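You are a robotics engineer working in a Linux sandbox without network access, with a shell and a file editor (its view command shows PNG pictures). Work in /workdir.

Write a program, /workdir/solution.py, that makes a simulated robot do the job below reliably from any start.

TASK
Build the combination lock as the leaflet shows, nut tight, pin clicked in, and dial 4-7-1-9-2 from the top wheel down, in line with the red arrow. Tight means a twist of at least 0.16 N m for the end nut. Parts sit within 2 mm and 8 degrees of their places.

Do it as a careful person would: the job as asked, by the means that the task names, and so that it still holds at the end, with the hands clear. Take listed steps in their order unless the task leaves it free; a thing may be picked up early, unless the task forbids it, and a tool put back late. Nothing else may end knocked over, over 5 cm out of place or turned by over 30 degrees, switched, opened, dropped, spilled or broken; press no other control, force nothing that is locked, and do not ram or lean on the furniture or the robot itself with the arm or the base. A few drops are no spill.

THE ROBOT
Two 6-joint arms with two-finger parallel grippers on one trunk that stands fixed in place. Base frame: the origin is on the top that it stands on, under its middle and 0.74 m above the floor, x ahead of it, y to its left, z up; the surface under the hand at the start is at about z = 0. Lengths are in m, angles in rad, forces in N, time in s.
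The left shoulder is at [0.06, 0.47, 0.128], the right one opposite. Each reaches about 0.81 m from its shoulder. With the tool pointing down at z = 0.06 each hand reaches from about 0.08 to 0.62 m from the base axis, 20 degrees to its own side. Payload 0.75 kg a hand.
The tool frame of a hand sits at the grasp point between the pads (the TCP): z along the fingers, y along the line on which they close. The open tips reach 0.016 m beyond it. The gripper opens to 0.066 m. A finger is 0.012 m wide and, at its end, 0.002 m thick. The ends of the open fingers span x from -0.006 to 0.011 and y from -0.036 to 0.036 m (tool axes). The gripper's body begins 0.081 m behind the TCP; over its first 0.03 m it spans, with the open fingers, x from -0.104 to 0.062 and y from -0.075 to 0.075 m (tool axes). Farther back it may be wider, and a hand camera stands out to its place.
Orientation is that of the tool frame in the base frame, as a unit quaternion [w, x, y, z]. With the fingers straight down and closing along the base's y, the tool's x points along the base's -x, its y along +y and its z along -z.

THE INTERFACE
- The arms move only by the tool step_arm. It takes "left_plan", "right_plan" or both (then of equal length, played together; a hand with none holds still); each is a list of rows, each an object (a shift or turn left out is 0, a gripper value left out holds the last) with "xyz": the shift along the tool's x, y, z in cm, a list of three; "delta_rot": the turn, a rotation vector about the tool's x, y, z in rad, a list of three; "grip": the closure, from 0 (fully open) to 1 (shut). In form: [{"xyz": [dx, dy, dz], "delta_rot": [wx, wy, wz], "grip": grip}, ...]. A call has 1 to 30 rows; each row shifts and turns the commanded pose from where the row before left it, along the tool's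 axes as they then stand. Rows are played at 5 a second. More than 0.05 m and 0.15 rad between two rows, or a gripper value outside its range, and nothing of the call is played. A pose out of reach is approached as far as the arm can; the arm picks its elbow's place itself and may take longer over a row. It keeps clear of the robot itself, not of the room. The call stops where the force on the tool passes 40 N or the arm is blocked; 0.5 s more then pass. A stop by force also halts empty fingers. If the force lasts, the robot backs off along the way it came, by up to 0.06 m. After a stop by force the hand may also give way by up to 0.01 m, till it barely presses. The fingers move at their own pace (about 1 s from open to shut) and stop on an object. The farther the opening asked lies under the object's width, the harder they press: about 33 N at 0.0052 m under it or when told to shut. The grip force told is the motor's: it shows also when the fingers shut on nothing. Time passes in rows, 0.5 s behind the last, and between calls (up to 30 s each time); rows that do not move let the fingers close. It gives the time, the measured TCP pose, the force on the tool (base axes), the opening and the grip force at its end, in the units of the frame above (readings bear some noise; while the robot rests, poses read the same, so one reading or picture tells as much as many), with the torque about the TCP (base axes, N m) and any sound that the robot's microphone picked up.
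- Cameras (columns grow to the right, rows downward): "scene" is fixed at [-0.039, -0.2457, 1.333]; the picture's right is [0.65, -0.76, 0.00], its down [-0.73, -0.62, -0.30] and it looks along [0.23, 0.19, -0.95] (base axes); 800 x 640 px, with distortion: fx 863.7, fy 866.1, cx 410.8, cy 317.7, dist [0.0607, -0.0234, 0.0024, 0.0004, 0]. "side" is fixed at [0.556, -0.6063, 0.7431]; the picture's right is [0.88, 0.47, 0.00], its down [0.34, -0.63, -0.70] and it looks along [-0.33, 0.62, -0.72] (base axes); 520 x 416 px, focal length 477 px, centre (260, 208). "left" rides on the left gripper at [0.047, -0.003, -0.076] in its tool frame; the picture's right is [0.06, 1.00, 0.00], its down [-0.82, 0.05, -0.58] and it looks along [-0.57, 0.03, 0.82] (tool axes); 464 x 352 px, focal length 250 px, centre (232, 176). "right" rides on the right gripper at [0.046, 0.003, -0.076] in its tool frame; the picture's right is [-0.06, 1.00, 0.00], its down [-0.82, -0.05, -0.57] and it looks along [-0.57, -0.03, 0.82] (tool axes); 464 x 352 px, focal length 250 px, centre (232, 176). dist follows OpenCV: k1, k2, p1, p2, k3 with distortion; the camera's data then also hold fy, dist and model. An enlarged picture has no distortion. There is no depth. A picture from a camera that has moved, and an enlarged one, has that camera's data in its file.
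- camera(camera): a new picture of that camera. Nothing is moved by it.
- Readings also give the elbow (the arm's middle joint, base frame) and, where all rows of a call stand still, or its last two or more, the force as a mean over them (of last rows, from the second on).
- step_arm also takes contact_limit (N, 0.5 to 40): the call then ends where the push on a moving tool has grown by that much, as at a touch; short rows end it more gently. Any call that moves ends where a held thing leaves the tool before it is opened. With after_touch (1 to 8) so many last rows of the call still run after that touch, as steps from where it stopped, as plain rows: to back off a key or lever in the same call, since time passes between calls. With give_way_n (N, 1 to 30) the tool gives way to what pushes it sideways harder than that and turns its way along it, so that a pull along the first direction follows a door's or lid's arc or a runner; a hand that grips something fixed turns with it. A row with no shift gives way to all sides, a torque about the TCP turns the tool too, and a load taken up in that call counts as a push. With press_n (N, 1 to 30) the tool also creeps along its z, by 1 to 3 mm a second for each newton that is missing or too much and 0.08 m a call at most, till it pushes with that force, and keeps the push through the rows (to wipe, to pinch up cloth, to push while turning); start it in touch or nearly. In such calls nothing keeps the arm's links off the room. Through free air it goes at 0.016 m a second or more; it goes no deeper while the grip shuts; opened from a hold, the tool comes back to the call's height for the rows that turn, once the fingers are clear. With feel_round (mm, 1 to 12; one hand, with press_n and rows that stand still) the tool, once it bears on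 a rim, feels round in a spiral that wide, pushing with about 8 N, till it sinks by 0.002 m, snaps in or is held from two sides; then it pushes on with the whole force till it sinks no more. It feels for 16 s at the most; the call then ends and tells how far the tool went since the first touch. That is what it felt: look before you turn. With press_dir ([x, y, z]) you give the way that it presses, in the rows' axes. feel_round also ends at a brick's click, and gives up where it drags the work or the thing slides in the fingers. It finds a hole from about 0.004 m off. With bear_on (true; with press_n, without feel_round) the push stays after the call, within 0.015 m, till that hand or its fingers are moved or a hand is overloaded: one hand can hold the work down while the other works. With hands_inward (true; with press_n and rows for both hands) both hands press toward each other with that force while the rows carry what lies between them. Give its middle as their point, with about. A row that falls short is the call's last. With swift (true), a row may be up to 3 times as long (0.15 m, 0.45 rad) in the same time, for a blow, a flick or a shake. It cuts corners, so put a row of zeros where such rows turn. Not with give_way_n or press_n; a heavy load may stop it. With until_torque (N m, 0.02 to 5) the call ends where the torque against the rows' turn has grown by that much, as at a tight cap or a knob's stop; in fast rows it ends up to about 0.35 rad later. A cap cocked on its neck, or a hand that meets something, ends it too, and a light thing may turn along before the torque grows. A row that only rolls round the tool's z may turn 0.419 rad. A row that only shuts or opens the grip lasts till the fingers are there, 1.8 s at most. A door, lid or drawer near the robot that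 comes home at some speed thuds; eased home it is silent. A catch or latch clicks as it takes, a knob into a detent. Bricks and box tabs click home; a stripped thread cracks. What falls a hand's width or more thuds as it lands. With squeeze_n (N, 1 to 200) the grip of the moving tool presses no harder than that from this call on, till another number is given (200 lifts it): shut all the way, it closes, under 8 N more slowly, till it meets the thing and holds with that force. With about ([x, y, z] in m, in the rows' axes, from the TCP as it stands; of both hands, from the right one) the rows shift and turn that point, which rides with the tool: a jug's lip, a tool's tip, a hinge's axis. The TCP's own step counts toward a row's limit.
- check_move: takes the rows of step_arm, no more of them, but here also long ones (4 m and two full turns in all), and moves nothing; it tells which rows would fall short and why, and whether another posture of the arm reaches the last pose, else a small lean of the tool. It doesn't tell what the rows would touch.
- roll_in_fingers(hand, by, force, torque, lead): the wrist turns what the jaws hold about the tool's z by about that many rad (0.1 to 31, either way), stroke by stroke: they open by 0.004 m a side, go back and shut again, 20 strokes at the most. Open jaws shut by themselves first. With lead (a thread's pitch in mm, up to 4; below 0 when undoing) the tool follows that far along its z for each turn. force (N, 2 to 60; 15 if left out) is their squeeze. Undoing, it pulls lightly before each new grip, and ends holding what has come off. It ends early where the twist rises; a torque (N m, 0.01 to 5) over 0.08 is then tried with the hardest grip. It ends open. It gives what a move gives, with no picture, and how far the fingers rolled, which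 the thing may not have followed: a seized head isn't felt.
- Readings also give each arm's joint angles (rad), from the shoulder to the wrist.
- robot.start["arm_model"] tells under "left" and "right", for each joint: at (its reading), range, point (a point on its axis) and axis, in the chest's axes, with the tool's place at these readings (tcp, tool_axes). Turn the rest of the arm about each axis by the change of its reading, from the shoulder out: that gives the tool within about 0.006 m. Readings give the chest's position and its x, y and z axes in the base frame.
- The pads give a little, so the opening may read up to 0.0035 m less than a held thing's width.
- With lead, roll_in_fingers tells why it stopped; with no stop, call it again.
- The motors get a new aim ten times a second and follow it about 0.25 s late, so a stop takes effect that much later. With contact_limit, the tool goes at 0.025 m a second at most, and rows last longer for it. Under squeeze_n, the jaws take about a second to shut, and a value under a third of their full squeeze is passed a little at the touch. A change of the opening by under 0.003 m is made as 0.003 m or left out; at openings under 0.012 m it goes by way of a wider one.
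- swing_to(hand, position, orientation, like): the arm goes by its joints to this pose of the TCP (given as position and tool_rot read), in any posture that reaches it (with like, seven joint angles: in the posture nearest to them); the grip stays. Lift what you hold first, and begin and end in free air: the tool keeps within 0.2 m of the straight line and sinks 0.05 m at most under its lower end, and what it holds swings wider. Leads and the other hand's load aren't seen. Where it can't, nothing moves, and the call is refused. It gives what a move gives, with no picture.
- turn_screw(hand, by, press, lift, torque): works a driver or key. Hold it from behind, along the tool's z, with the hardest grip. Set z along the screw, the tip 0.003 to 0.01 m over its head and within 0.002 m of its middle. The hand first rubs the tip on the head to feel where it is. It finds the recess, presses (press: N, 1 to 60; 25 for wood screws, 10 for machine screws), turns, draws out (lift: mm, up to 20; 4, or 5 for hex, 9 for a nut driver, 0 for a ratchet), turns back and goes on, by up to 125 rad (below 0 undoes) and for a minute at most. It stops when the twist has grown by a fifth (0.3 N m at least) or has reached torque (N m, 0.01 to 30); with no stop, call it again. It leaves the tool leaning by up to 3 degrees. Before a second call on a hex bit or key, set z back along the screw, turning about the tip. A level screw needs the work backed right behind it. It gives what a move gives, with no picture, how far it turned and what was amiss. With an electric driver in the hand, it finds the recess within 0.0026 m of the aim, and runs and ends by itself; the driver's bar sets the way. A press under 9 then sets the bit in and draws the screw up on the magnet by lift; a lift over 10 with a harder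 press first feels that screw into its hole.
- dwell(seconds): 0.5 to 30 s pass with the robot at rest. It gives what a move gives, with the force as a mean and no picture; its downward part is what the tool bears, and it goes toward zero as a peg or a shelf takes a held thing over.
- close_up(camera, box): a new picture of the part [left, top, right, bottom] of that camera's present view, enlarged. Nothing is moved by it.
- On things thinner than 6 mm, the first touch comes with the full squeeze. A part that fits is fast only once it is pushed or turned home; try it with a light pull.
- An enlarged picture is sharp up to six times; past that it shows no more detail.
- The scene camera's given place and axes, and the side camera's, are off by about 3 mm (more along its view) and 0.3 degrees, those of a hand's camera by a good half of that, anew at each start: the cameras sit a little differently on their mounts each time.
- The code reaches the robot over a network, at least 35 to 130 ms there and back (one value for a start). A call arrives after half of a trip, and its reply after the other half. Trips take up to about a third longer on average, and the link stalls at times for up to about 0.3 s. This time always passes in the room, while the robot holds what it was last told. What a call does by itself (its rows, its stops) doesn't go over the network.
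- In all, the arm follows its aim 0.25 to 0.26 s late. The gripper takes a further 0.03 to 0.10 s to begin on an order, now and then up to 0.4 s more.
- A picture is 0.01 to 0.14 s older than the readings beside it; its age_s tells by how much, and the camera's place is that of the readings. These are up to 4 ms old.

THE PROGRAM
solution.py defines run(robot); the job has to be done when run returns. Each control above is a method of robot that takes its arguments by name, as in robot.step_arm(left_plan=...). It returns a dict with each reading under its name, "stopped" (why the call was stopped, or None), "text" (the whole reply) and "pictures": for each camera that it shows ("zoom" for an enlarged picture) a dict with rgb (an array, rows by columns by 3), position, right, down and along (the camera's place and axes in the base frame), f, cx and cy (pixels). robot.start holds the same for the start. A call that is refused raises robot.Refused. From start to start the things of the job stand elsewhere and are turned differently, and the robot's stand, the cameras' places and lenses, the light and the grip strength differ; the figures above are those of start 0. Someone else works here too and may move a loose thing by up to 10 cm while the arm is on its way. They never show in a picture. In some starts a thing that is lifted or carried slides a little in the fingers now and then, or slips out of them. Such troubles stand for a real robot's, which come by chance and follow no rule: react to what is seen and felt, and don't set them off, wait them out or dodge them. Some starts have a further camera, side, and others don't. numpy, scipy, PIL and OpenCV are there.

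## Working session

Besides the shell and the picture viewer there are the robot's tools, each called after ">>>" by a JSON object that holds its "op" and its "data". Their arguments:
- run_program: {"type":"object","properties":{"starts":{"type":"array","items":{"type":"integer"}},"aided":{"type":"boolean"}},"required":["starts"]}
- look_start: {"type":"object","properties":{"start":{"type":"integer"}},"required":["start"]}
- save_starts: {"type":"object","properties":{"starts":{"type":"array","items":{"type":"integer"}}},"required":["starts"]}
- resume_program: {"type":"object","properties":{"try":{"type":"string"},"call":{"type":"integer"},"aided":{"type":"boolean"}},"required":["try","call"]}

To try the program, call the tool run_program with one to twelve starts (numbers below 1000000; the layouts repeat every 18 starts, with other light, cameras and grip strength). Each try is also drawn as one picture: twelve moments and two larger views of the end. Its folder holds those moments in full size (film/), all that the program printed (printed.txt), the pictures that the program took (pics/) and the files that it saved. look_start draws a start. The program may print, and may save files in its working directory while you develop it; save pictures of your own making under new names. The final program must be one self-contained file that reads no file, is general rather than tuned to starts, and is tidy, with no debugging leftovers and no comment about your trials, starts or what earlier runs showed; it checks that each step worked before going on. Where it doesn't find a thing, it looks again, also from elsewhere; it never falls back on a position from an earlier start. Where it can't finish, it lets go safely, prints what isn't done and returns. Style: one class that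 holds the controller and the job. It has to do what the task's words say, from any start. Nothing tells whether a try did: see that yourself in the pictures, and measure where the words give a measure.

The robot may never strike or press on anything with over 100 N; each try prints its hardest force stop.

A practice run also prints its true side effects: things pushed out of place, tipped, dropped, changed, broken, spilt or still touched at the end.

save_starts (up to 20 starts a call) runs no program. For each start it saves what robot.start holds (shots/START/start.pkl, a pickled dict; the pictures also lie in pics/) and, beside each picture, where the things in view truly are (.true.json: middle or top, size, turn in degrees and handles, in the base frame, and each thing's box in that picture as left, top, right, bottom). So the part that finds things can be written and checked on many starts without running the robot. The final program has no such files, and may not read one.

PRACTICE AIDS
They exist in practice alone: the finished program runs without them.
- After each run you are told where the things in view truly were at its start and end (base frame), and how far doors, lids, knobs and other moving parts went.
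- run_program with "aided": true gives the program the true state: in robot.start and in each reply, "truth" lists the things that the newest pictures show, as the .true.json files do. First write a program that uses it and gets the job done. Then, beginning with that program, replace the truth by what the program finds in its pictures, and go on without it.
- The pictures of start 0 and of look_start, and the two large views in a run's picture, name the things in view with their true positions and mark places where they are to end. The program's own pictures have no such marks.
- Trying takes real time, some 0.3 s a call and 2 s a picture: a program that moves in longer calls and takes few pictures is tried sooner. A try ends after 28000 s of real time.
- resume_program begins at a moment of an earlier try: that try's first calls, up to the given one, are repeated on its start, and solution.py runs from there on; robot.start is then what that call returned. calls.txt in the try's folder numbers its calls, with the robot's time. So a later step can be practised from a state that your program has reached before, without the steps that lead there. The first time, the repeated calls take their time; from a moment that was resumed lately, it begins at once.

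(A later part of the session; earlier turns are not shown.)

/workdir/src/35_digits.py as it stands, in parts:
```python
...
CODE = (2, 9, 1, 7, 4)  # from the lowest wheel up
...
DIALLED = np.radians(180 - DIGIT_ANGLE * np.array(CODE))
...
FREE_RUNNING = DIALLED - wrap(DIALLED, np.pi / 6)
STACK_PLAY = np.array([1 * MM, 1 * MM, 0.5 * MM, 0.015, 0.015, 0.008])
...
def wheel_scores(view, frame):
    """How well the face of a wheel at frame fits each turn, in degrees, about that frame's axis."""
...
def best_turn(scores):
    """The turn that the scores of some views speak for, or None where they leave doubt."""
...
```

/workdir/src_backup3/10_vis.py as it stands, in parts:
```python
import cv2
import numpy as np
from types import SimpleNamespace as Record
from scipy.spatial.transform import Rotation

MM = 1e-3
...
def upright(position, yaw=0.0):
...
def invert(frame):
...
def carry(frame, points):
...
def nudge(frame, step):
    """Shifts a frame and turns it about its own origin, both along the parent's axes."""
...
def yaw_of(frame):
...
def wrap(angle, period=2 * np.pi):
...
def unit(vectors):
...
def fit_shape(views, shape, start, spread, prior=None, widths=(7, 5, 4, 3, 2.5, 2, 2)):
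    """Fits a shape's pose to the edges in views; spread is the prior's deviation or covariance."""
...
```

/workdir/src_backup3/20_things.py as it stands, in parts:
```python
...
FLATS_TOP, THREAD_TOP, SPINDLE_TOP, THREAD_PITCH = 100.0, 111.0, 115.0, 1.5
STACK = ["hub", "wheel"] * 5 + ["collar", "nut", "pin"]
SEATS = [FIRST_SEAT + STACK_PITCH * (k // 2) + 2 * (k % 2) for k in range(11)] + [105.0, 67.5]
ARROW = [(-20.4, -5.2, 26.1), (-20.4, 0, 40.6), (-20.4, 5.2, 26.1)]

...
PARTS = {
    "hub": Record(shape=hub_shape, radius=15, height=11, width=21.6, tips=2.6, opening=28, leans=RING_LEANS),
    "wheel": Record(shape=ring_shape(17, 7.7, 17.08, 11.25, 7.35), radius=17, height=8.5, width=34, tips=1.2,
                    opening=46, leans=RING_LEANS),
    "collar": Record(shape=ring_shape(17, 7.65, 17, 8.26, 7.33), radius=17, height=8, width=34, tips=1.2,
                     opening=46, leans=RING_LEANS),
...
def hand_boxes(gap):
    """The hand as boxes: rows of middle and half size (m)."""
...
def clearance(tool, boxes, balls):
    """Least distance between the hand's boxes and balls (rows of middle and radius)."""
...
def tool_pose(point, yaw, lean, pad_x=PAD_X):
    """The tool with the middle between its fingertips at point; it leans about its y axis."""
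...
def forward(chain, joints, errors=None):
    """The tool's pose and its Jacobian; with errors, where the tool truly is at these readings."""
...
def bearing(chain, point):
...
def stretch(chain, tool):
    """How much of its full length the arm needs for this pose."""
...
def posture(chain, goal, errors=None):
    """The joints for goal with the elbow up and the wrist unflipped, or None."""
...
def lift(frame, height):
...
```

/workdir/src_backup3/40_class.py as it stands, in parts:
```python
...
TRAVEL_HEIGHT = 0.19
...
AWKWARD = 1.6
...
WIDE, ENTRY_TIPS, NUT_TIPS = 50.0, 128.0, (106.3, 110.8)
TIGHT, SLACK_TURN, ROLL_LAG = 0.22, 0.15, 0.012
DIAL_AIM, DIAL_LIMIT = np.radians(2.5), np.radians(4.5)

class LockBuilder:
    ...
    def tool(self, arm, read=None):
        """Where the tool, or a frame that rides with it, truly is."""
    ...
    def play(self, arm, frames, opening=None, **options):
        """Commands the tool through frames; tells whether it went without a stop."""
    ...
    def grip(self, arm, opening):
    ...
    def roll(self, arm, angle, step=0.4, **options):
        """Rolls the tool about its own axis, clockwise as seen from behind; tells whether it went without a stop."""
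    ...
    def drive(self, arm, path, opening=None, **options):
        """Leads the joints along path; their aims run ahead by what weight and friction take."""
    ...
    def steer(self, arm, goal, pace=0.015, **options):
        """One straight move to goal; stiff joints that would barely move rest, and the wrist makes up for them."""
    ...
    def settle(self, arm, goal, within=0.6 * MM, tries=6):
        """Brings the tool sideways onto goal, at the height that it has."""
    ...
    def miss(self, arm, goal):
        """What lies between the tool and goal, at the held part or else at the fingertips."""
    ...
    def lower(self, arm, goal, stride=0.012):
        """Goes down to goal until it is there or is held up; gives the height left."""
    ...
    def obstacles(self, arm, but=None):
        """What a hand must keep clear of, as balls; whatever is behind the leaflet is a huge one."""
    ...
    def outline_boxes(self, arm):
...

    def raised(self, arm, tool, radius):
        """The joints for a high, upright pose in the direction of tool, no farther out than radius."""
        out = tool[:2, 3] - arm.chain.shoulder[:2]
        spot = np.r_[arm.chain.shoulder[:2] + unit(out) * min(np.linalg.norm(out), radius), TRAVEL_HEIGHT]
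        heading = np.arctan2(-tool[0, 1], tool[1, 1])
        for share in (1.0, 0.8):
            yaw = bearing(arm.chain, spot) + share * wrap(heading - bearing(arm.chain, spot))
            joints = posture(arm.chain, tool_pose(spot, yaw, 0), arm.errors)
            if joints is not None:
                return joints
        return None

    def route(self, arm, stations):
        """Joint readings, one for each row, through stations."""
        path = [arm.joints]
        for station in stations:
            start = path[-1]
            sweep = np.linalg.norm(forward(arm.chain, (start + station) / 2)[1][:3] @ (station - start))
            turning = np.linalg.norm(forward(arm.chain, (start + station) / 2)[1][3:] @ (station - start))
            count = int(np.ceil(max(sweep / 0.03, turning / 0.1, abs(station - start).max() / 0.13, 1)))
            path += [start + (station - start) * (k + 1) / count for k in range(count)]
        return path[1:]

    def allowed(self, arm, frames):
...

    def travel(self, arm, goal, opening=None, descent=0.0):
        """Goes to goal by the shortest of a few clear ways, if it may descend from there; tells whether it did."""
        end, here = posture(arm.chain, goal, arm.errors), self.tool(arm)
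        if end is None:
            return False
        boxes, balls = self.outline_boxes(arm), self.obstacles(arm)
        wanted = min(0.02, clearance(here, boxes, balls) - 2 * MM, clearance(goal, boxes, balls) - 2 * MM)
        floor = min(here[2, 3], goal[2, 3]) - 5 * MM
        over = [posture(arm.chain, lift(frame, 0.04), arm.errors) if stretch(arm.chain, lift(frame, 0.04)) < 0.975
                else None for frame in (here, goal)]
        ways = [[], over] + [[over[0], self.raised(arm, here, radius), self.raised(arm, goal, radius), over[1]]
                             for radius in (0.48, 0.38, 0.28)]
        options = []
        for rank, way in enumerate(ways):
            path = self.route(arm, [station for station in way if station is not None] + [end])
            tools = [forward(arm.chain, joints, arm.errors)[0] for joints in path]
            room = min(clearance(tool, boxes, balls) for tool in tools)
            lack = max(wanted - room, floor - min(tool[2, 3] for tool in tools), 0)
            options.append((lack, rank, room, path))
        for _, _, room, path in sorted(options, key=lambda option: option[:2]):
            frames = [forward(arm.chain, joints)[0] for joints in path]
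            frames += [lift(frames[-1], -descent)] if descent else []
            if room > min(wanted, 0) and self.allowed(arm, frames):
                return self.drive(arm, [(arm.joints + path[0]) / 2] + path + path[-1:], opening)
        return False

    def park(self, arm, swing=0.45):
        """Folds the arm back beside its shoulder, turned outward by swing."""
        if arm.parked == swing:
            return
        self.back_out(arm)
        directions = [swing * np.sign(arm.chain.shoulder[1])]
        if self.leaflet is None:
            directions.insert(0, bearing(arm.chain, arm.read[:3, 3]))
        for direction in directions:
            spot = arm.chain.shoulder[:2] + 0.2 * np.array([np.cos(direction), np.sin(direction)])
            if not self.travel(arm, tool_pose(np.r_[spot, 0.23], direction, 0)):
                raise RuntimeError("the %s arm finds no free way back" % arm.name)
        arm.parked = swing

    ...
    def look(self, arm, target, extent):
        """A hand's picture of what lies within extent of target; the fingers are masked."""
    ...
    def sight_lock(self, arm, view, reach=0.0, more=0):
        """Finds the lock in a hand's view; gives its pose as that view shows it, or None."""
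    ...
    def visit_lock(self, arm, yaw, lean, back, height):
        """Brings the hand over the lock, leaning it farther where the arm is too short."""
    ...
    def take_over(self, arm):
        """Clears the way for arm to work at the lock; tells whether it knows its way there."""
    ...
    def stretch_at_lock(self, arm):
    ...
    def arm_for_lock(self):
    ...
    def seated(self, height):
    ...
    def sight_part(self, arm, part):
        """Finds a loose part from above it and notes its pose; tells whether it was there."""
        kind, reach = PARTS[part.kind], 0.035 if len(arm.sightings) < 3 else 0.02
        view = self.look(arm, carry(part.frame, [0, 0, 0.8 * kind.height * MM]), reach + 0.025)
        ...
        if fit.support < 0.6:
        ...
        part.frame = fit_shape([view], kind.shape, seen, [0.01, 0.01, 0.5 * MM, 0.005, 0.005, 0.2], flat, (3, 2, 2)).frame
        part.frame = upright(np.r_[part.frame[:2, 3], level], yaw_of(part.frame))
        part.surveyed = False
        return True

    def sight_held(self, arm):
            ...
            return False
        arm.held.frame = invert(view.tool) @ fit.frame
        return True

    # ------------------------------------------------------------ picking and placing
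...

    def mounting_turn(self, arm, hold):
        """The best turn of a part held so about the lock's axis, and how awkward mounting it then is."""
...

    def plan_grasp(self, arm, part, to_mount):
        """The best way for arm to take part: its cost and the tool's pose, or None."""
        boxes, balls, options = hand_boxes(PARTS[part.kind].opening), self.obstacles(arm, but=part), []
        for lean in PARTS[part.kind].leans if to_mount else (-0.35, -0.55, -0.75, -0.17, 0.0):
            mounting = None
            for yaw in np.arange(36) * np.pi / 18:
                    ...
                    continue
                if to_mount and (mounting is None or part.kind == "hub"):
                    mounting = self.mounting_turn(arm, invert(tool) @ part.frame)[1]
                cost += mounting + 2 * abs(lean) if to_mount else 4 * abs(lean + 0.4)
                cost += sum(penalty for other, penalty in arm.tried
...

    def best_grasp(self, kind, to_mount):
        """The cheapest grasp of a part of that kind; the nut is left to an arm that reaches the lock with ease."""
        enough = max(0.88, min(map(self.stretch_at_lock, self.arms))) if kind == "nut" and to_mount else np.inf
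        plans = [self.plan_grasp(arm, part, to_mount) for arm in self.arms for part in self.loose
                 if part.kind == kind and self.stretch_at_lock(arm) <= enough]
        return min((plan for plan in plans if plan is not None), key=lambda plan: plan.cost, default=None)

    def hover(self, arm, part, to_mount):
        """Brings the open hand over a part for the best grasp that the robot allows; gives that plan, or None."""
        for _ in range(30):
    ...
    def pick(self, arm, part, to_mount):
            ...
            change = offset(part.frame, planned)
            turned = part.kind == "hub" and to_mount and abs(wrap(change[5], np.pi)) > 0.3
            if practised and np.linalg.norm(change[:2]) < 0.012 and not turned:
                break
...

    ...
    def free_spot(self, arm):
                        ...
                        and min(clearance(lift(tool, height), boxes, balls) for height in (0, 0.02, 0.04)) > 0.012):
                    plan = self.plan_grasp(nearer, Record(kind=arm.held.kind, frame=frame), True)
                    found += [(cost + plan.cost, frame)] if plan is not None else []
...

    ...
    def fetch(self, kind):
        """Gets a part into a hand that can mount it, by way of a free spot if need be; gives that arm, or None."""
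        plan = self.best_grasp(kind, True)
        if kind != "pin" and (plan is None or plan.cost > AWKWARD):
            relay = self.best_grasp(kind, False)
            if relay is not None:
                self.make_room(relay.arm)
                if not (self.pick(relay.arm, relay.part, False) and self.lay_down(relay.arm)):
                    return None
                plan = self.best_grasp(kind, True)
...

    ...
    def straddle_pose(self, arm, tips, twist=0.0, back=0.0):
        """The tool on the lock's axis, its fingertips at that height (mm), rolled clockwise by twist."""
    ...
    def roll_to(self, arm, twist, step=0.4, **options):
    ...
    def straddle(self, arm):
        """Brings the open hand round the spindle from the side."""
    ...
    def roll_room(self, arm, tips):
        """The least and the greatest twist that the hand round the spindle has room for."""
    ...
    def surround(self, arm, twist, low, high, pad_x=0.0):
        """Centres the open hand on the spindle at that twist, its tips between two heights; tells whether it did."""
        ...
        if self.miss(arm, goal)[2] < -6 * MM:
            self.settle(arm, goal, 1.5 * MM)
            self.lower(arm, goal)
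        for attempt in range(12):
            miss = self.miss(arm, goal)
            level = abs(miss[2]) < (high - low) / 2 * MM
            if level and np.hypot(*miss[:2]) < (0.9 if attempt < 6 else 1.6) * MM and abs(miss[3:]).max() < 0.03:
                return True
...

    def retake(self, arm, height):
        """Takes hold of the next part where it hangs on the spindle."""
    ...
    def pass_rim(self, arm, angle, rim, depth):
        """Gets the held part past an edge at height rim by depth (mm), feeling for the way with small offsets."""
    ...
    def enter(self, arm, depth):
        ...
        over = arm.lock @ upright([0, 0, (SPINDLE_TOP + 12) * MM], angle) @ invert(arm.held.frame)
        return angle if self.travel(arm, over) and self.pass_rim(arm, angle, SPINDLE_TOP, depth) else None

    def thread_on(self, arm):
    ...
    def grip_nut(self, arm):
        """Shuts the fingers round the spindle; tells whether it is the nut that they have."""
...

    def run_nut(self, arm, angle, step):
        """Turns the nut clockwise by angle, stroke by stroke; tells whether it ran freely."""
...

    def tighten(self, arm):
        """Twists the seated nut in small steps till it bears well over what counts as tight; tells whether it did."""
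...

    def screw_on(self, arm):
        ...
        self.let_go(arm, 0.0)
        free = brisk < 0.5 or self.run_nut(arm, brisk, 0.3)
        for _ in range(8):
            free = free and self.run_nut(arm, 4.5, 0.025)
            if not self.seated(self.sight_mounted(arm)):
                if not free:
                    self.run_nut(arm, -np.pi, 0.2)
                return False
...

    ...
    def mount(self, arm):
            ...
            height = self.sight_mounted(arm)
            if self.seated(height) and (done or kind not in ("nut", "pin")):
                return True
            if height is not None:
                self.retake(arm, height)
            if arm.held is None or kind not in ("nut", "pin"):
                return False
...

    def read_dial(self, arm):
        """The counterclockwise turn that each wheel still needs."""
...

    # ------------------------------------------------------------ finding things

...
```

```bash
cd /workdir && python3 - <<'E'
p='src/40_class.py'; s=open(p).read()
def rep(a,b,n=1):
    global s
    assert s.count(a)==n,(s.count(a),a)
    s=s.replace(a,b)
def between(a,b,new):
    global s
    i=s.index(a); j=s.index(b,i); s=s[:i]+new+s[j:]

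rep('''TIGHT, SLACK_TURN, ROLL_LAG = 0.22, 0.15, 0.012
DIAL_AIM, DIAL_LIMIT = np.radians(2.5), np.radians(4.5)''','''TIGHT, ROLL_LAG = 0.22, 0.012
DIAL_AIM, DIAL_LIMIT = np.radians(3.2), np.radians(5.5)''')

between('    def raised(self','    def route(self','''    def raised(self, arm, tool, radius, aside):
        """The joints for a high, upright pose toward tool, but turned outward by aside and within radius."""
        direction = bearing(arm.chain, tool[:3, 3]) + aside * np.sign(arm.chain.shoulder[1])
        radius = min(np.linalg.norm(tool[:2, 3] - arm.chain.shoulder[:2]), radius)
        spot = np.r_[arm.chain.shoulder[:2] + radius * np.array([np.cos(direction), np.sin(direction)]), TRAVEL_HEIGHT]
        for share in (1.0, 0.8):
            yaw = direction + share * wrap(np.arctan2(-tool[0, 1], tool[1, 1]) - direction)
            joints = posture(arm.chain, tool_pose(spot, yaw, 0), arm.errors)
            if joints is not None:
                return joints
        return None

''')
between('    def travel(self','    def park(self','''    def ways(self, arm, goal):
        """Paths to goal: those with ample room, the shortest first, and then the tight ones."""
        end, here = posture(arm.chain, goal, arm.errors), self.tool(arm)
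        if end is None:
            return
        boxes, balls = self.outline_boxes(arm), self.obstacles(arm)
        wanted = min(0.02, clearance(here, boxes, balls) - 2 * MM, clearance(goal, boxes, balls) - 2 * MM)
        floor = min(here[2, 3], goal[2, 3]) - 5 * MM
        over = [posture(arm.chain, lift(frame, 0.04), arm.errors) if stretch(arm.chain, lift(frame, 0.04)) < 0.975
                else None for frame in (here, goal)]
        detours = ([over[0], self.raised(arm, here, radius, aside), self.raised(arm, goal, radius, aside), over[1]]
                   for aside in (0, 0.1, 0.2) for radius in (0.48, 0.38, 0.28, 0.53))
        tight = []
        for way in itertools.chain([[], over], detours):
            path = self.route(arm, [station for station in way if station is not None] + [end])
            tools = [forward(arm.chain, joints, arm.errors)[0] for joints in path]
            room = min(clearance(tool, boxes, balls) for tool in tools)
            lack = max(wanted - room, floor - min(tool[2, 3] for tool in tools))
            if lack <= 0:
                yield path
            elif room > min(wanted, 0):
                tight.append((lack, path))
        yield from (path for _, path in sorted(tight, key=lambda option: option[0]))

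    def travel(self, arm, goal, opening=None, descent=0.0):
        """Goes to goal by a clear way, if it may descend from there; tells whether it did."""
        for path in itertools.islice(self.ways(arm, goal), 5):
            frames = [forward(arm.chain, joints)[0] for joints in path]
            if self.allowed(arm, frames + [lift(frames[-1], -descent)] * (descent > 0)):
                return self.drive(arm, [(arm.joints + path[0]) / 2] + path + path[-1:], opening)
        return False

''')

rep('''        part.frame = upright(np.r_[part.frame[:2, 3], level], yaw_of(part.frame))
        part.surveyed = False
''','''        if part.kind == "wheel":
            part.frame = turned_to_digits(self.look(arm, part.frame[:3, 3], 0.02), part.frame, not part.surveyed)
        part.frame = upright(np.r_[part.frame[:2, 3], level], yaw_of(part.frame))
        part.surveyed = False
''')
rep('''        arm.held.frame = invert(view.tool) @ fit.frame
        return True
''','''        arm.held.frame = invert(view.tool) @ (turned_to_digits(view, fit.frame, True) if arm.held.kind == "wheel"
                                              else fit.frame)
        return True
''')
between('    def mounting_turn(self','        options = []\n        for angle in turns','''    def mounting_turn(self, arm, hold, keyed=True):
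        """The best turn of a part held so about the lock's axis, and how awkward mounting it then is."""
        turns = np.arange(24) * np.pi / 12
        if keyed and STACK[self.count] in KEYED:
            turns = [0, np.pi] if STACK[self.count] == "hub" else [FREE_RUNNING[self.count // 2]]
''')
rep('''        boxes, balls, options = hand_boxes(PARTS[part.kind].opening), self.obstacles(arm, but=part), []
''','''        boxes, balls, options = hand_boxes(PARTS[part.kind].opening), self.obstacles(arm, but=part), []
        keyed = part.kind == "hub" or part.kind == "wheel" and not part.surveyed
''')
rep('''                if to_mount and (mounting is None or part.kind == "hub"):
                    mounting = self.mounting_turn(arm, invert(tool) @ part.frame)[1]
''','''                if to_mount and (mounting is None or keyed):
                    mounting = self.mounting_turn(arm, invert(tool) @ part.frame, keyed)[1]
''')
between('    def best_grasp(self','        return min((plan for','''    def best_grasp(self, kind, to_mount):
        """The cheapest grasp of a part of that kind, if possible of one that a hand has seen.

        The nut is left to an arm that reaches the lock with ease."""
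        enough = max(0.88, min(map(self.stretch_at_lock, self.arms))) if kind == "nut" and to_mount else np.inf
        parts = [part for part in self.loose if part.kind == kind]
        plans = [self.plan_grasp(arm, part, to_mount) for arm in self.arms if self.stretch_at_lock(arm) <= enough
                 for part in [part for part in parts if not part.surveyed] or parts]
''')
rep('''            turned = part.kind == "hub" and to_mount and abs(wrap(change[5], np.pi)) > 0.3
''','''            turned = to_mount and part.kind in KEYED and abs(wrap(change[5], KEYED[part.kind])) > 0.3
''')
rep('''Record(kind=arm.held.kind, frame=frame), True)''','''Record(kind=arm.held.kind, frame=frame, surveyed=False), True)''')
rep('''        plan = self.best_grasp(kind, True)
        if kind != "pin" and''','''        plan = self.best_grasp(kind, True)
        if kind == "wheel" and plan is not None and plan.cost <= AWKWARD:  # its digits decide how it is best taken
            if not (self.take_over(plan.arm) and self.hover(plan.arm, plan.part, True)
                    and self.sight_part(plan.arm, plan.part)):
                return None
            plan = self.best_grasp(kind, True)
        if kind != "pin" and''')
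rep('''            self.settle(arm, goal, 1.5 * MM)
            self.lower(arm, lift(goal, 3.5 * MM))
            self.settle(arm, goal, 0.7 * MM, 4)
            if self.lower(arm, lift(goal, -depth * MM), 0.005) < (depth - min(depth / 2, 3.5)) * MM:
                return True
''','''            if self.settle(arm, goal, 1.5 * MM):
                self.lower(arm, lift(goal, 3.5 * MM))
                self.settle(arm, goal, 0.7 * MM, 4)
                if self.lower(arm, lift(goal, -depth * MM), 0.005) < (depth - min(depth / 2, 3.5)) * MM:
                    return True
''')
rep('''        return angle if self.travel(arm, over) and self.pass_rim(arm, angle, SPINDLE_TOP, depth) else None
''','''        beside = nudge(over, np.r_[0.04 * unit((arm.chain.shoulder - arm.lock[:3, 3]) * [1, 1, 0]), 0, 0, 0])
        if not self.travel(arm, beside):
            return None
        for _ in range(3):
            if self.miss(arm, beside)[2] > 2.5 * MM:
                self.steer(arm, beside)
        self.steer(arm, over, 0.01)
        return angle if self.pass_rim(arm, angle, SPINDLE_TOP, depth) else None
''')
between('    def run_nut(self','    def tighten(self','''    def ease_round(self, arm, angle):
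        """Rolls clockwise by angle in short steps; tells whether it went without the twist rising."""
        torques, count = [0.11], int(angle / 0.18) + 1
        for _ in range(count):
            if not self.roll(arm, angle / count, 0.06) or arm.torque > np.median(torques) + 0.12:
                return False
            torques.append(arm.torque)
        return True

    def run_nut(self, arm, angle, gently=False):
        """Turns the nut clockwise by angle, stroke by stroke; tells whether it ran freely."""
        self.straddle(arm)
        start, end = self.roll_room(arm, NUT_TIPS[0])[::int(np.sign(angle))]
        left, free, limit = angle / (end - start), True, 0.13 if angle > 0 else 0.4
        for _ in range(int(left) + 5):
            if left > 0.02 and free and self.surround(arm, start, *NUT_TIPS):
                if self.grip_nut(arm):
                    stroke = min(left, 1) * (end - start)
                    free = self.ease_round(arm, stroke) if gently else self.roll(arm, stroke, 0.3, until_torque=limit)
                    left -= 1
                self.grip(arm, PARTS["nut"].opening)
        return free

''')
rep('self.run_nut(arm, brisk, 0.3)','self.run_nut(arm, brisk)')
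rep('self.run_nut(arm, 4.5, 0.025)','self.run_nut(arm, 4.5, gently=True)')
rep('self.run_nut(arm, -np.pi, 0.2)','self.run_nut(arm, -np.pi)')
rep('''            if self.seated(height) and (done or kind not in ("nut", "pin")):
                return True
            if height is not None:
                self.retake(arm, height)
''','''            if self.seated(height) and (done if kind in ("nut", "pin") else kind != "wheel" or self.runs_free(arm)):
                return True
            if height is not None:
                arm = self.arm_for_lock()
                self.retake(arm, height)
''')
between('    def read_dial(self','    # ------------------------------------------------------------ finding things','''    def read_wheels(self, arm, wheels, views):
        """The counterclockwise turns that wheels still need, from that many views at least; None where in doubt."""
        scores, turns = [], [None]
        for yaw, lean in ((-0.2, -0.4), (-0.8, -0.4), (0.4, -0.4), (-0.5, -0.25), (-1.2, -0.4), (0.1, -0.6)):
            if self.visit_lock(arm, yaw, lean, 0.035, 0.145):
                view = self.look(arm, carry(arm.lock, [0, 0, 0.07]), 0.048)
                lock = self.sight_lock(arm, view, more=1)
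                lock = arm.lock if lock is None else lock
                if self.count == len(STACK):
                    lock = fit_shape([view], stack_shape, lock, STACK_PLAY, widths=(8, 6, 4, 3, 2, 2)).frame
                scores.append([wheel_scores(view, lock @ upright([0, 0, SEATS[2 * wheel + 1] * MM], DIALLED[wheel]))
                               for wheel in wheels])
                turns = [best_turn(wheel) for wheel in zip(*scores)]
            if len(scores) >= views and None not in turns:
                return -np.array(turns)
        return None

    def runs_free(self, arm):
        """Whether the wheel just put on can be dialled from where it stands."""
        wheel = self.count // 2
        turns = self.read_wheels(arm, [wheel], 1)
        return turns is None or abs(turns[0]) < 0.1 or abs(DIALLED[wheel] - turns[0] - FREE_RUNNING[wheel]) < 0.24

    def turn_wheel(self, arm, wheel, angle, ease):
        """Turns a wheel clockwise by angle; with ease it lifts it a little, which frees a wheel that binds."""
        seat = SEATS[2 * wheel + 1]
        self.straddle(arm)
        angle = np.clip(angle, -1, 1)
        twist, tips = -angle / 2, (seat - 1.5, seat + 2.5)
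        if wheel == 0:  # the palm meets the pin before the tips are all the way down
            self.surround(arm, twist, seat + 10, seat + 22)
            lowest = seat + 2 + self.lower(arm, self.straddle_pose(arm, seat + 2, twist), 0.005) / MM
            tips = (lowest - 3, lowest + 0.9)
        if self.surround(arm, twist, *tips):
            self.grip(arm, 0)
            end, level = self.twist(arm) + angle, self.tool(arm)[2, 3]
            for _ in range(5 * ease):
                if self.tool(arm)[2, 3] < level + 0.6 * MM:
                    self.play(arm, [lift(arm.aim, 1.5 * MM)])
            self.roll_to(arm, end, 0.06, until_torque=0.15)
            self.grip(arm, WIDE)

    def dial(self):
        """Sets the wheels from the top one down, and reads them, till they all show the code."""
        arm, tries = self.arm_for_lock(), np.zeros(len(CODE), int)
        for _ in range(12):
            turns = self.read_wheels(arm, range(len(CODE)), 2)
            if turns is None:
                raise RuntimeError("the wheels cannot be read")
            wrong = np.flatnonzero(abs(turns) > np.where(tries < 2, DIAL_AIM, DIAL_LIMIT))
            if not len(wrong):
                return
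            for wheel in wrong[::-1]:
                self.turn_wheel(arm, wheel, -turns[wheel] + 0.02 * np.sign(turns[wheel]), tries[wheel] > 1)
                tries[wheel] += 1
        raise RuntimeError("the wheels do not get to the code")

''')
open(p,'w').write(s)

p='src/10_vis.py'; s=open(p).read()
s=s.replace("import cv2\nimport numpy as np\nfrom types import SimpleNamespace as Record\n","import itertools\nfrom types import SimpleNamespace as Record\n\nimport cv2\nimport numpy as np\n")
open(p,'w').write(s)
p='src/20_things.py'; s=open(p).read()
rep('''ARROW = [''','''KEYED = {"hub": np.pi, "wheel": 2 * np.pi}  # parts whose turn matters, and after what turn they are alike again
ARROW = [''')
open(p,'w').write(s)
p='src/35_digits.py'; s=open(p).read()
s+='''

def turned_to_digits(view, frame, known):
    """A wheel's frame, turned as its digits show; a turn that is known already counts for something."""
    degrees = wrap(np.arange(360), 360)
    scores = wheel_scores(view, frame) + 0.06 * known * (abs(degrees) < 15)
    return frame @ upright([0, 0, 0], np.radians(degrees[scores.argmax()]) * (scores.max() > 0.6))
'''
open(p,'w').write(s)
E
sed -n 1,14p src/35_digits.py; grep -n "sight_part" src/40_class.py; sed -n '/def sight_part/,/def sight_held/p' src/40_class.py
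```

```text
# ---------------------------------------------------------------- reading the wheels
# A wheel's x axis points at its 0.

CODE = (2, 9, 1, 7, 4)  # from the lowest wheel up
DIGIT_ANGLE, DIGIT_ROW = 36, 0.25
DIALLED = np.radians(180 - DIGIT_ANGLE * np.array(CODE))
# A wheel runs freely on its hub round every twelfth of a turn and binds in between.
FREE_RUNNING = DIALLED - wrap(DIALLED, np.pi / 6)
STACK_PLAY = np.array([1 * MM, 1 * MM, 0.5 * MM, 0.015, 0.015, 0.008])


def stack_shape(eye):
414:    def sight_part(self, arm, part):
541:            if plan is None or not self.sight_part(arm, part):
618:                    and self.sight_part(plan.arm, plan.part)):
    def sight_part(self, arm, part):
        """Finds a loose part from above it and notes its pose; tells whether it was there."""
        kind, reach = PARTS[part.kind], 0.035 if len(arm.sightings) < 3 else 0.02
        view = self.look(arm, carry(part.frame, [0, 0, 0.8 * kind.height * MM]), reach + 0.025)
        yaws = np.arange(12) * np.pi / 12 if part.kind == "hub" else [0]
        guesses = [nudge(part.frame, np.r_[0, 0, z, 0, 0, yaw]) for yaw in yaws for z in np.linspace(-reach, reach, 5) / 2.5]
        start, _ = search_shape(view, kind.shape, guesses, reach)
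        fit = fit_shape([view], kind.shape, start, LOOSE_FIT)
        if fit.support < 0.6:
            return False
        level = part.frame[2, 3]
        truth = upright(np.r_[part.frame[:2, 3], level], yaw_of(fit.frame))
        place = 0.003 if part.surveyed else 0.1
        seen = self.learn(arm, view, fit, truth, [place, place, 0.2 * MM, 0.004, 0.004, 1])
        flat = upright(np.r_[seen[:2, 3], level], yaw_of(seen))
        part.frame = fit_shape([view], kind.shape, seen, [0.01, 0.01, 0.5 * MM, 0.005, 0.005, 0.2], flat, (3, 2, 2)).frame
        if part.kind == "wheel":
            part.frame = turned_to_digits(self.look(arm, part.frame[:3, 3], 0.02), part.frame, not part.surveyed)
        part.frame = upright(np.r_[part.frame[:2, 3], level], yaw_of(part.frame))
        part.surveyed = False
        return True

    def sight_held(self, arm):
```

```bash
cd /workdir && ls && cat build.sh && wc -l src/*.py && cat src/10_vis.py
```

```text
R.pkl
an1.py
an2.py
base.py
build.sh
cal1.py
cal2.py
cal3.py
cal4.py
cal5.py
cal6.py
dbg.py
dev_common.py
e10.py
e11.py
e12.py
e13.py
e14.py
e15.py
e16.py
e17.py
e18.py
e19.py
e2.py
e3.py
e4.py
e5.py
e6.py
e7.py
e8.py
e9.py
mont.py
pics
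plot.py
pnp0.py
runs
shots
solution.py
src
src_backup1
src_backup2
src_backup3
start0
sv.py
t1.py
t2.py
t3.py
t4.py
t5.py
t6.py
t7.py
t8.py
t8_base.py
v
vis.py
x1.py
x2.py
x_common.py
xs.py
#!/bin/bash
# build.sh [test.py]: joins the sources; with an argument, the development tail is added
cd /workdir
if [ -n "$1" ]; then cat src/*.py dev_common.py "$@" > solution.py; else cat src/*.py > solution.py; fi
python3 -c "import ast;ast.parse(open('solution.py').read())"
  261 src/10_vis.py
  227 src/20_things.py
  176 src/30_survey.py
   69 src/35_digits.py
 1068 src/40_class.py
 1801 total
import itertools
from types import SimpleNamespace as Record

import cv2
import numpy as np
from scipy.spatial.transform import Rotation

MM = 1e-3
X_AXIS, Y_AXIS, Z_AXIS = np.eye(3)


# ---------------------------------------------------------------- poses (4 x 4 matrices)

def turn(vector):
    return cv2.Rodrigues(np.asarray(vector, float))[0]


def turn_vector(matrix):
    return Rotation.from_matrix(matrix).as_rotvec()


def pose(position=(0, 0, 0), axes=None):
    result = np.eye(4)
    result[:3, 3] = position
    if axes is not None:
        result[:3, :3] = axes
    return result


def upright(position, yaw=0.0):
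    return pose(position, turn([0, 0, yaw]))


def invert(frame):
    return pose(-frame[:3, :3].T @ frame[:3, 3], frame[:3, :3].T)


def carry(frame, points):
    return np.asarray(points) @ frame[:3, :3].T + frame[:3, 3]


def nudge(frame, step):
    """Shifts a frame and turns it about its own origin, both along the parent's axes."""
    return pose(frame[:3, 3] + step[:3], turn(step[3:]) @ frame[:3, :3])


def offset(goal, frame):
    """The nudge that takes frame to goal."""
    return np.r_[goal[:3, 3] - frame[:3, 3], turn_vector(goal[:3, :3] @ frame[:3, :3].T)]


def yaw_of(frame):
    return np.arctan2(frame[1, 0] - frame[0, 1], frame[0, 0] + frame[1, 1])


def wrap(angle, period=2 * np.pi):
    return (angle + period / 2) % period - period / 2


def unit(vectors):
    return vectors / (np.linalg.norm(vectors, axis=-1, keepdims=True) + 1e-12)


# ---------------------------------------------------------------- pictures

def make_view(picture):
    axes = np.array([picture["right"], picture["down"], picture["along"]], float).T
    rgb = np.asarray(picture["rgb"])
    return Record(rgb=rgb, frame=pose(picture["position"], Rotation.from_matrix(axes).as_matrix()),
                  focal=np.array([picture["f"], picture.get("fy", picture["f"])], float),
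                  centre=np.array([picture["cx"], picture["cy"]], float) - 0.5,
                  dist=picture.get("dist"), size=np.array(rgb.shape[1::-1]),
                  tone=cv2.GaussianBlur(np.sqrt(rgb.astype(np.float32) + 4), (0, 0), 0.8),
                  free=np.ones(rgb.shape[:2], np.uint8))


def project(view, points):
    local = (np.asarray(points) - view.frame[:3, 3]) @ view.frame[:3, :3]
    xy = local[..., :2] / np.maximum(local[..., 2:], 1e-3)
    if view.dist is not None:
        k1, k2, p1, p2, k3 = view.dist
        x, y = xy[..., 0], xy[..., 1]
        rr = np.minimum(x * x + y * y, 1.0)
        gain = 1 + rr * (k1 + rr * (k2 + rr * k3))
        xy = np.stack([x * gain + 2 * p1 * x * y + p2 * (rr + 2 * x * x),
                       y * gain + p1 * (rr + 2 * y * y) + 2 * p2 * x * y], -1)
    return xy * view.focal + view.centre


def sample(image, pixels):
    grid = np.asarray(pixels, np.float32)
    flat = grid.reshape(len(grid), -1, 2)
    values = cv2.remap(image, flat, None, cv2.INTER_LINEAR, borderMode=cv2.BORDER_REPLICATE)
    return values.reshape(grid.shape[:-1] + image.shape[2:])


def in_sight(view, pixels, margin=2):
    inside = np.all((pixels > margin) & (pixels < view.size - 1 - margin), axis=-1)
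    cells = np.clip(np.round(pixels).astype(int), 0, view.size - 1)
    return inside & (view.free[cells[..., 1], cells[..., 0]] > 0)


# ---------------------------------------------------------------- edge models
# A shape has curves (rows of point and tangent) and solids that hide them; sizes are given in mm.

def circle(radius, z, count=48, start=0.0, end=2 * np.pi):
    angle = start + (np.arange(count) + 0.5) * (end - start) / count
    c, s, zero = np.cos(angle), np.sin(angle), np.zeros(count)
    return np.c_[radius * c * MM, radius * s * MM, zero + z * MM, -s, c, zero]


def line(a, b, count=10):
    a, b = np.array(a, float), np.array(b, float)
    share = (np.arange(count)[:, None] + 0.5) / count
    return np.c_[(a + (b - a) * share) * MM, np.tile(unit(b - a), (count, 1))]


def rectangle(half_x, half_y, z, count=10):
    corners = [(half_x, half_y, z), (-half_x, half_y, z), (-half_x, -half_y, z), (half_x, -half_y, z)]
    return np.vstack([line(corners[i - 1], corners[i], count) for i in range(4)])


def double_d(radius, half_flat, z, count=14):
    """Outline of a round with flats that face +x and -x."""
    y, angle = np.sqrt(radius ** 2 - half_flat ** 2) - 0.7, np.arccos(half_flat / radius) + 0.1
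    return np.vstack([line((half_flat, -y, z), (half_flat, y, z), count),
                      line((-half_flat, -y, z), (-half_flat, y, z), count),
                      circle(radius, z, count, angle, np.pi - angle),
                      circle(radius, z, count, -angle, angle - np.pi)])


def flanks(eye, radius, z0, z1, count=6):
    """The two outline edges of an upright cylinder seen from eye."""
    bearing, distance = np.arctan2(eye[1], eye[0]), np.hypot(eye[0], eye[1]) / MM
    if distance < 1.3 * radius:
        return np.zeros((0, 6))
    half = np.arccos(radius / distance)
    spots = [(radius * np.cos(a), radius * np.sin(a)) for a in (bearing - half, bearing + half)]
    return np.vstack([line((*xy, z0), (*xy, z1), count) for xy in spots])


def tube(inner, outer, z0, z1):
    def holds(x, y, z):
        rr = x * x + y * y
        return (rr >= inner ** 2) & (rr < outer ** 2) & (z > z0) & (z < z1)
    return holds


def block(half_x, half_y, z0, z1):
    return lambda x, y, z: (abs(x) < half_x) & (abs(y) < half_y) & (z > z0) & (z < z1)


RAY_STEPS = np.r_[np.geomspace(0.5, 12, 14), np.arange(15, 125, 4)]


def unhidden(curves, solids, eye):
    rays = curves[:, None, :3] / MM + unit(eye - curves[:, :3])[:, None] * RAY_STEPS[:, None]
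    hidden = np.zeros(len(curves), bool)
    for solid in solids:
        hidden |= solid(rays[..., 0], rays[..., 1], rays[..., 2]).any(1)
    return ~hidden


def outline(view, shape, frame):
    """A shape's visible edge points: where they lie on it, their pixels and their normals."""
    eye = carry(invert(frame), view.frame[:3, 3])
    curves, solids = shape(eye)
    curves = curves[unhidden(curves, solids, eye)]
    pixels = project(view, carry(frame, curves[:, :3]))
    along = unit(project(view, carry(frame, curves[:, :3] + 1e-4 * curves[:, 3:])) - pixels)
    return curves[:, :3], pixels, along[:, ::-1] * [1, -1]


def find_edges(view, pixels, normals, width):
    """The nearest strong edge along each normal: its offset in pixels and its strength."""
    steps = np.arange(-width - 1, width + 1.01, 0.5)
    grid = (pixels[:, None, None] + normals[:, None, None] * steps[:, None, None]
            + (normals[:, ::-1] * [1, -1])[:, None, None] * np.array([-1.5, 0, 1.5])[:, None])
    profile = sample(view.tone, grid).mean(2)
    slope = np.linalg.norm(profile[:, 2:] - profile[:, :-2], axis=2)
    before, here, after = slope[:, :-2], slope[:, 1:-1], slope[:, 2:]
    peaks = np.where((here >= before) & (here > after), here, 0)
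    best = np.argmax(np.sqrt(peaks) * np.exp(-0.5 * (steps[2:-2] / width) ** 2), 1)
    rows = np.arange(len(pixels))
    a, b, c = before[rows, best], here[rows, best], after[rows, best]
    shift = np.clip(0.5 * (a - c) / np.minimum(a - 2 * b + c, -1e-6), -0.5, 0.5)
    return steps[2:-2][best] + 0.5 * shift, peaks[rows, best]


def pixel_jacobian(view, points, origin, normals):
    """Change of each edge's offset, in pixels, with a nudge about origin."""
    local = (points - view.frame[:3, 3]) @ view.frame[:3, :3]
    scaled = normals * view.focal / local[:, 2:]
    pull = np.c_[scaled, -np.sum(scaled * local[:, :2], 1) / local[:, 2]] @ view.frame[:3, :3].T
    return np.c_[pull, np.cross(points - origin, pull)]


def fit_shape(views, shape, start, spread, prior=None, widths=(7, 5, 4, 3, 2.5, 2, 2)):
    """Fits a shape's pose to the edges in views; spread is the prior's deviation or covariance."""
    prior = start if prior is None else prior
    spread = np.asarray(spread, float)
    stiffness = np.diag(spread ** -2) if spread.ndim == 1 else np.linalg.inv(spread)
    frame = start
    for width in widths:
        rows, misses, weights = [np.zeros((0, 6))], [[]], [[]]
        for view in views:
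            points, pixels, normals = outline(view, shape, frame)
            seen = in_sight(view, pixels)
            if seen.any():
                miss, strength = find_edges(view, pixels[seen], normals[seen], width)
                rows.append(pixel_jacobian(view, carry(frame, points[seen]), frame[:3, 3], normals[seen]))
                misses.append(miss)
                weights.append(np.clip((strength - 0.1) / 0.3, 0, 1))
        rows, misses, weights = np.vstack(rows), np.concatenate(misses), np.concatenate(weights)
        step, pull = np.zeros(6), offset(prior, frame)
        for _ in range(4):
            trust = weights / (1 + ((misses - rows @ step) / (0.3 * width)) ** 2) ** 2
            information = rows.T @ (rows * trust[:, None]) + stiffness
            step = np.linalg.solve(information, rows.T @ (trust * misses) + stiffness @ pull)
        frame = nudge(frame, step)
    agree = weights * (abs(misses - rows @ step) < 1.2)
    return Record(frame=frame, covariance=np.linalg.inv(information), count=len(misses),
                  support=agree.sum() / max(len(misses), 20))


def edge_field(view, shrink):
    """Edge strength across each of twelve directions, in a picture made smaller by shrink."""
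    small = cv2.resize(view.tone, None, fx=1 / shrink, fy=1 / shrink, interpolation=cv2.INTER_AREA)
    free = cv2.resize(view.free, small.shape[1::-1], interpolation=cv2.INTER_NEAREST)
    gx, gy = (cv2.Sobel(small, cv2.CV_32F, *order, scale=1 / 8) for order in ((1, 0), (0, 1)))
    xx, xy, yy = (gx * gx).sum(2), (gx * gy).sum(2), (gy * gy).sum(2)
    strength = np.sqrt(xx + yy)
    direction = np.arctan2(2 * xy, xx - yy)
    level = strength ** 2 / (strength ** 2 + 0.25 ** 2) * free
    return [cv2.GaussianBlur(level * (np.exp(5 * (np.cos(direction - np.pi * k / 6) - 1)) - 0.18),
                             (0, 0), 0.8).astype(np.float32) for k in range(12)]


def search_shape(view, shape, frames, reach, shrink=2):
    """Slides each candidate pose across the picture by up to reach (m); returns the best and its score."""
    field = edge_field(view, shrink)
    depth = carry(invert(view.frame), frames[0][:3, 3])[2]
    span = int(np.clip(reach / depth * view.focal[0] / shrink, 2, 120))
    padded = [np.pad(layer, 2 * span + 1) for layer in field]
    best_score, best = -1.0, frames[0]
    for frame in frames:
        _, pixels, normals = outline(view, shape, frame)
        cells = np.round((pixels + 0.5) / shrink - 0.5).astype(int) + span + 1
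        layers = np.round(np.arctan2(normals[:, 1], normals[:, 0]) / (np.pi / 12)).astype(int) % 12
        usable = np.all((cells >= 0) & (cells < np.array(padded[0].shape[::-1]) - 2 * span), 1)
        total = np.zeros((2 * span + 1,) * 2, np.float32)
        for (x, y), layer in zip(cells[usable], layers[usable]):
            total += padded[layer][y:y + 2 * span + 1, x:x + 2 * span + 1]
        y, x = np.unravel_index(total.argmax(), total.shape)
        score = total[y, x] / max(len(cells), 1)
        if score > best_score:
            local = carry(invert(view.frame), frame[:3, 3])
            shift = np.r_[(np.array([x, y]) - span) * shrink / view.focal * local[2], 0]
            swing = view.frame[:3, :3] @ np.cross(unit(local), unit(local + shift))
            best_score, best = score, nudge(frame, np.r_[view.frame[:3, :3] @ shift, swing])
    return best, best_score
```

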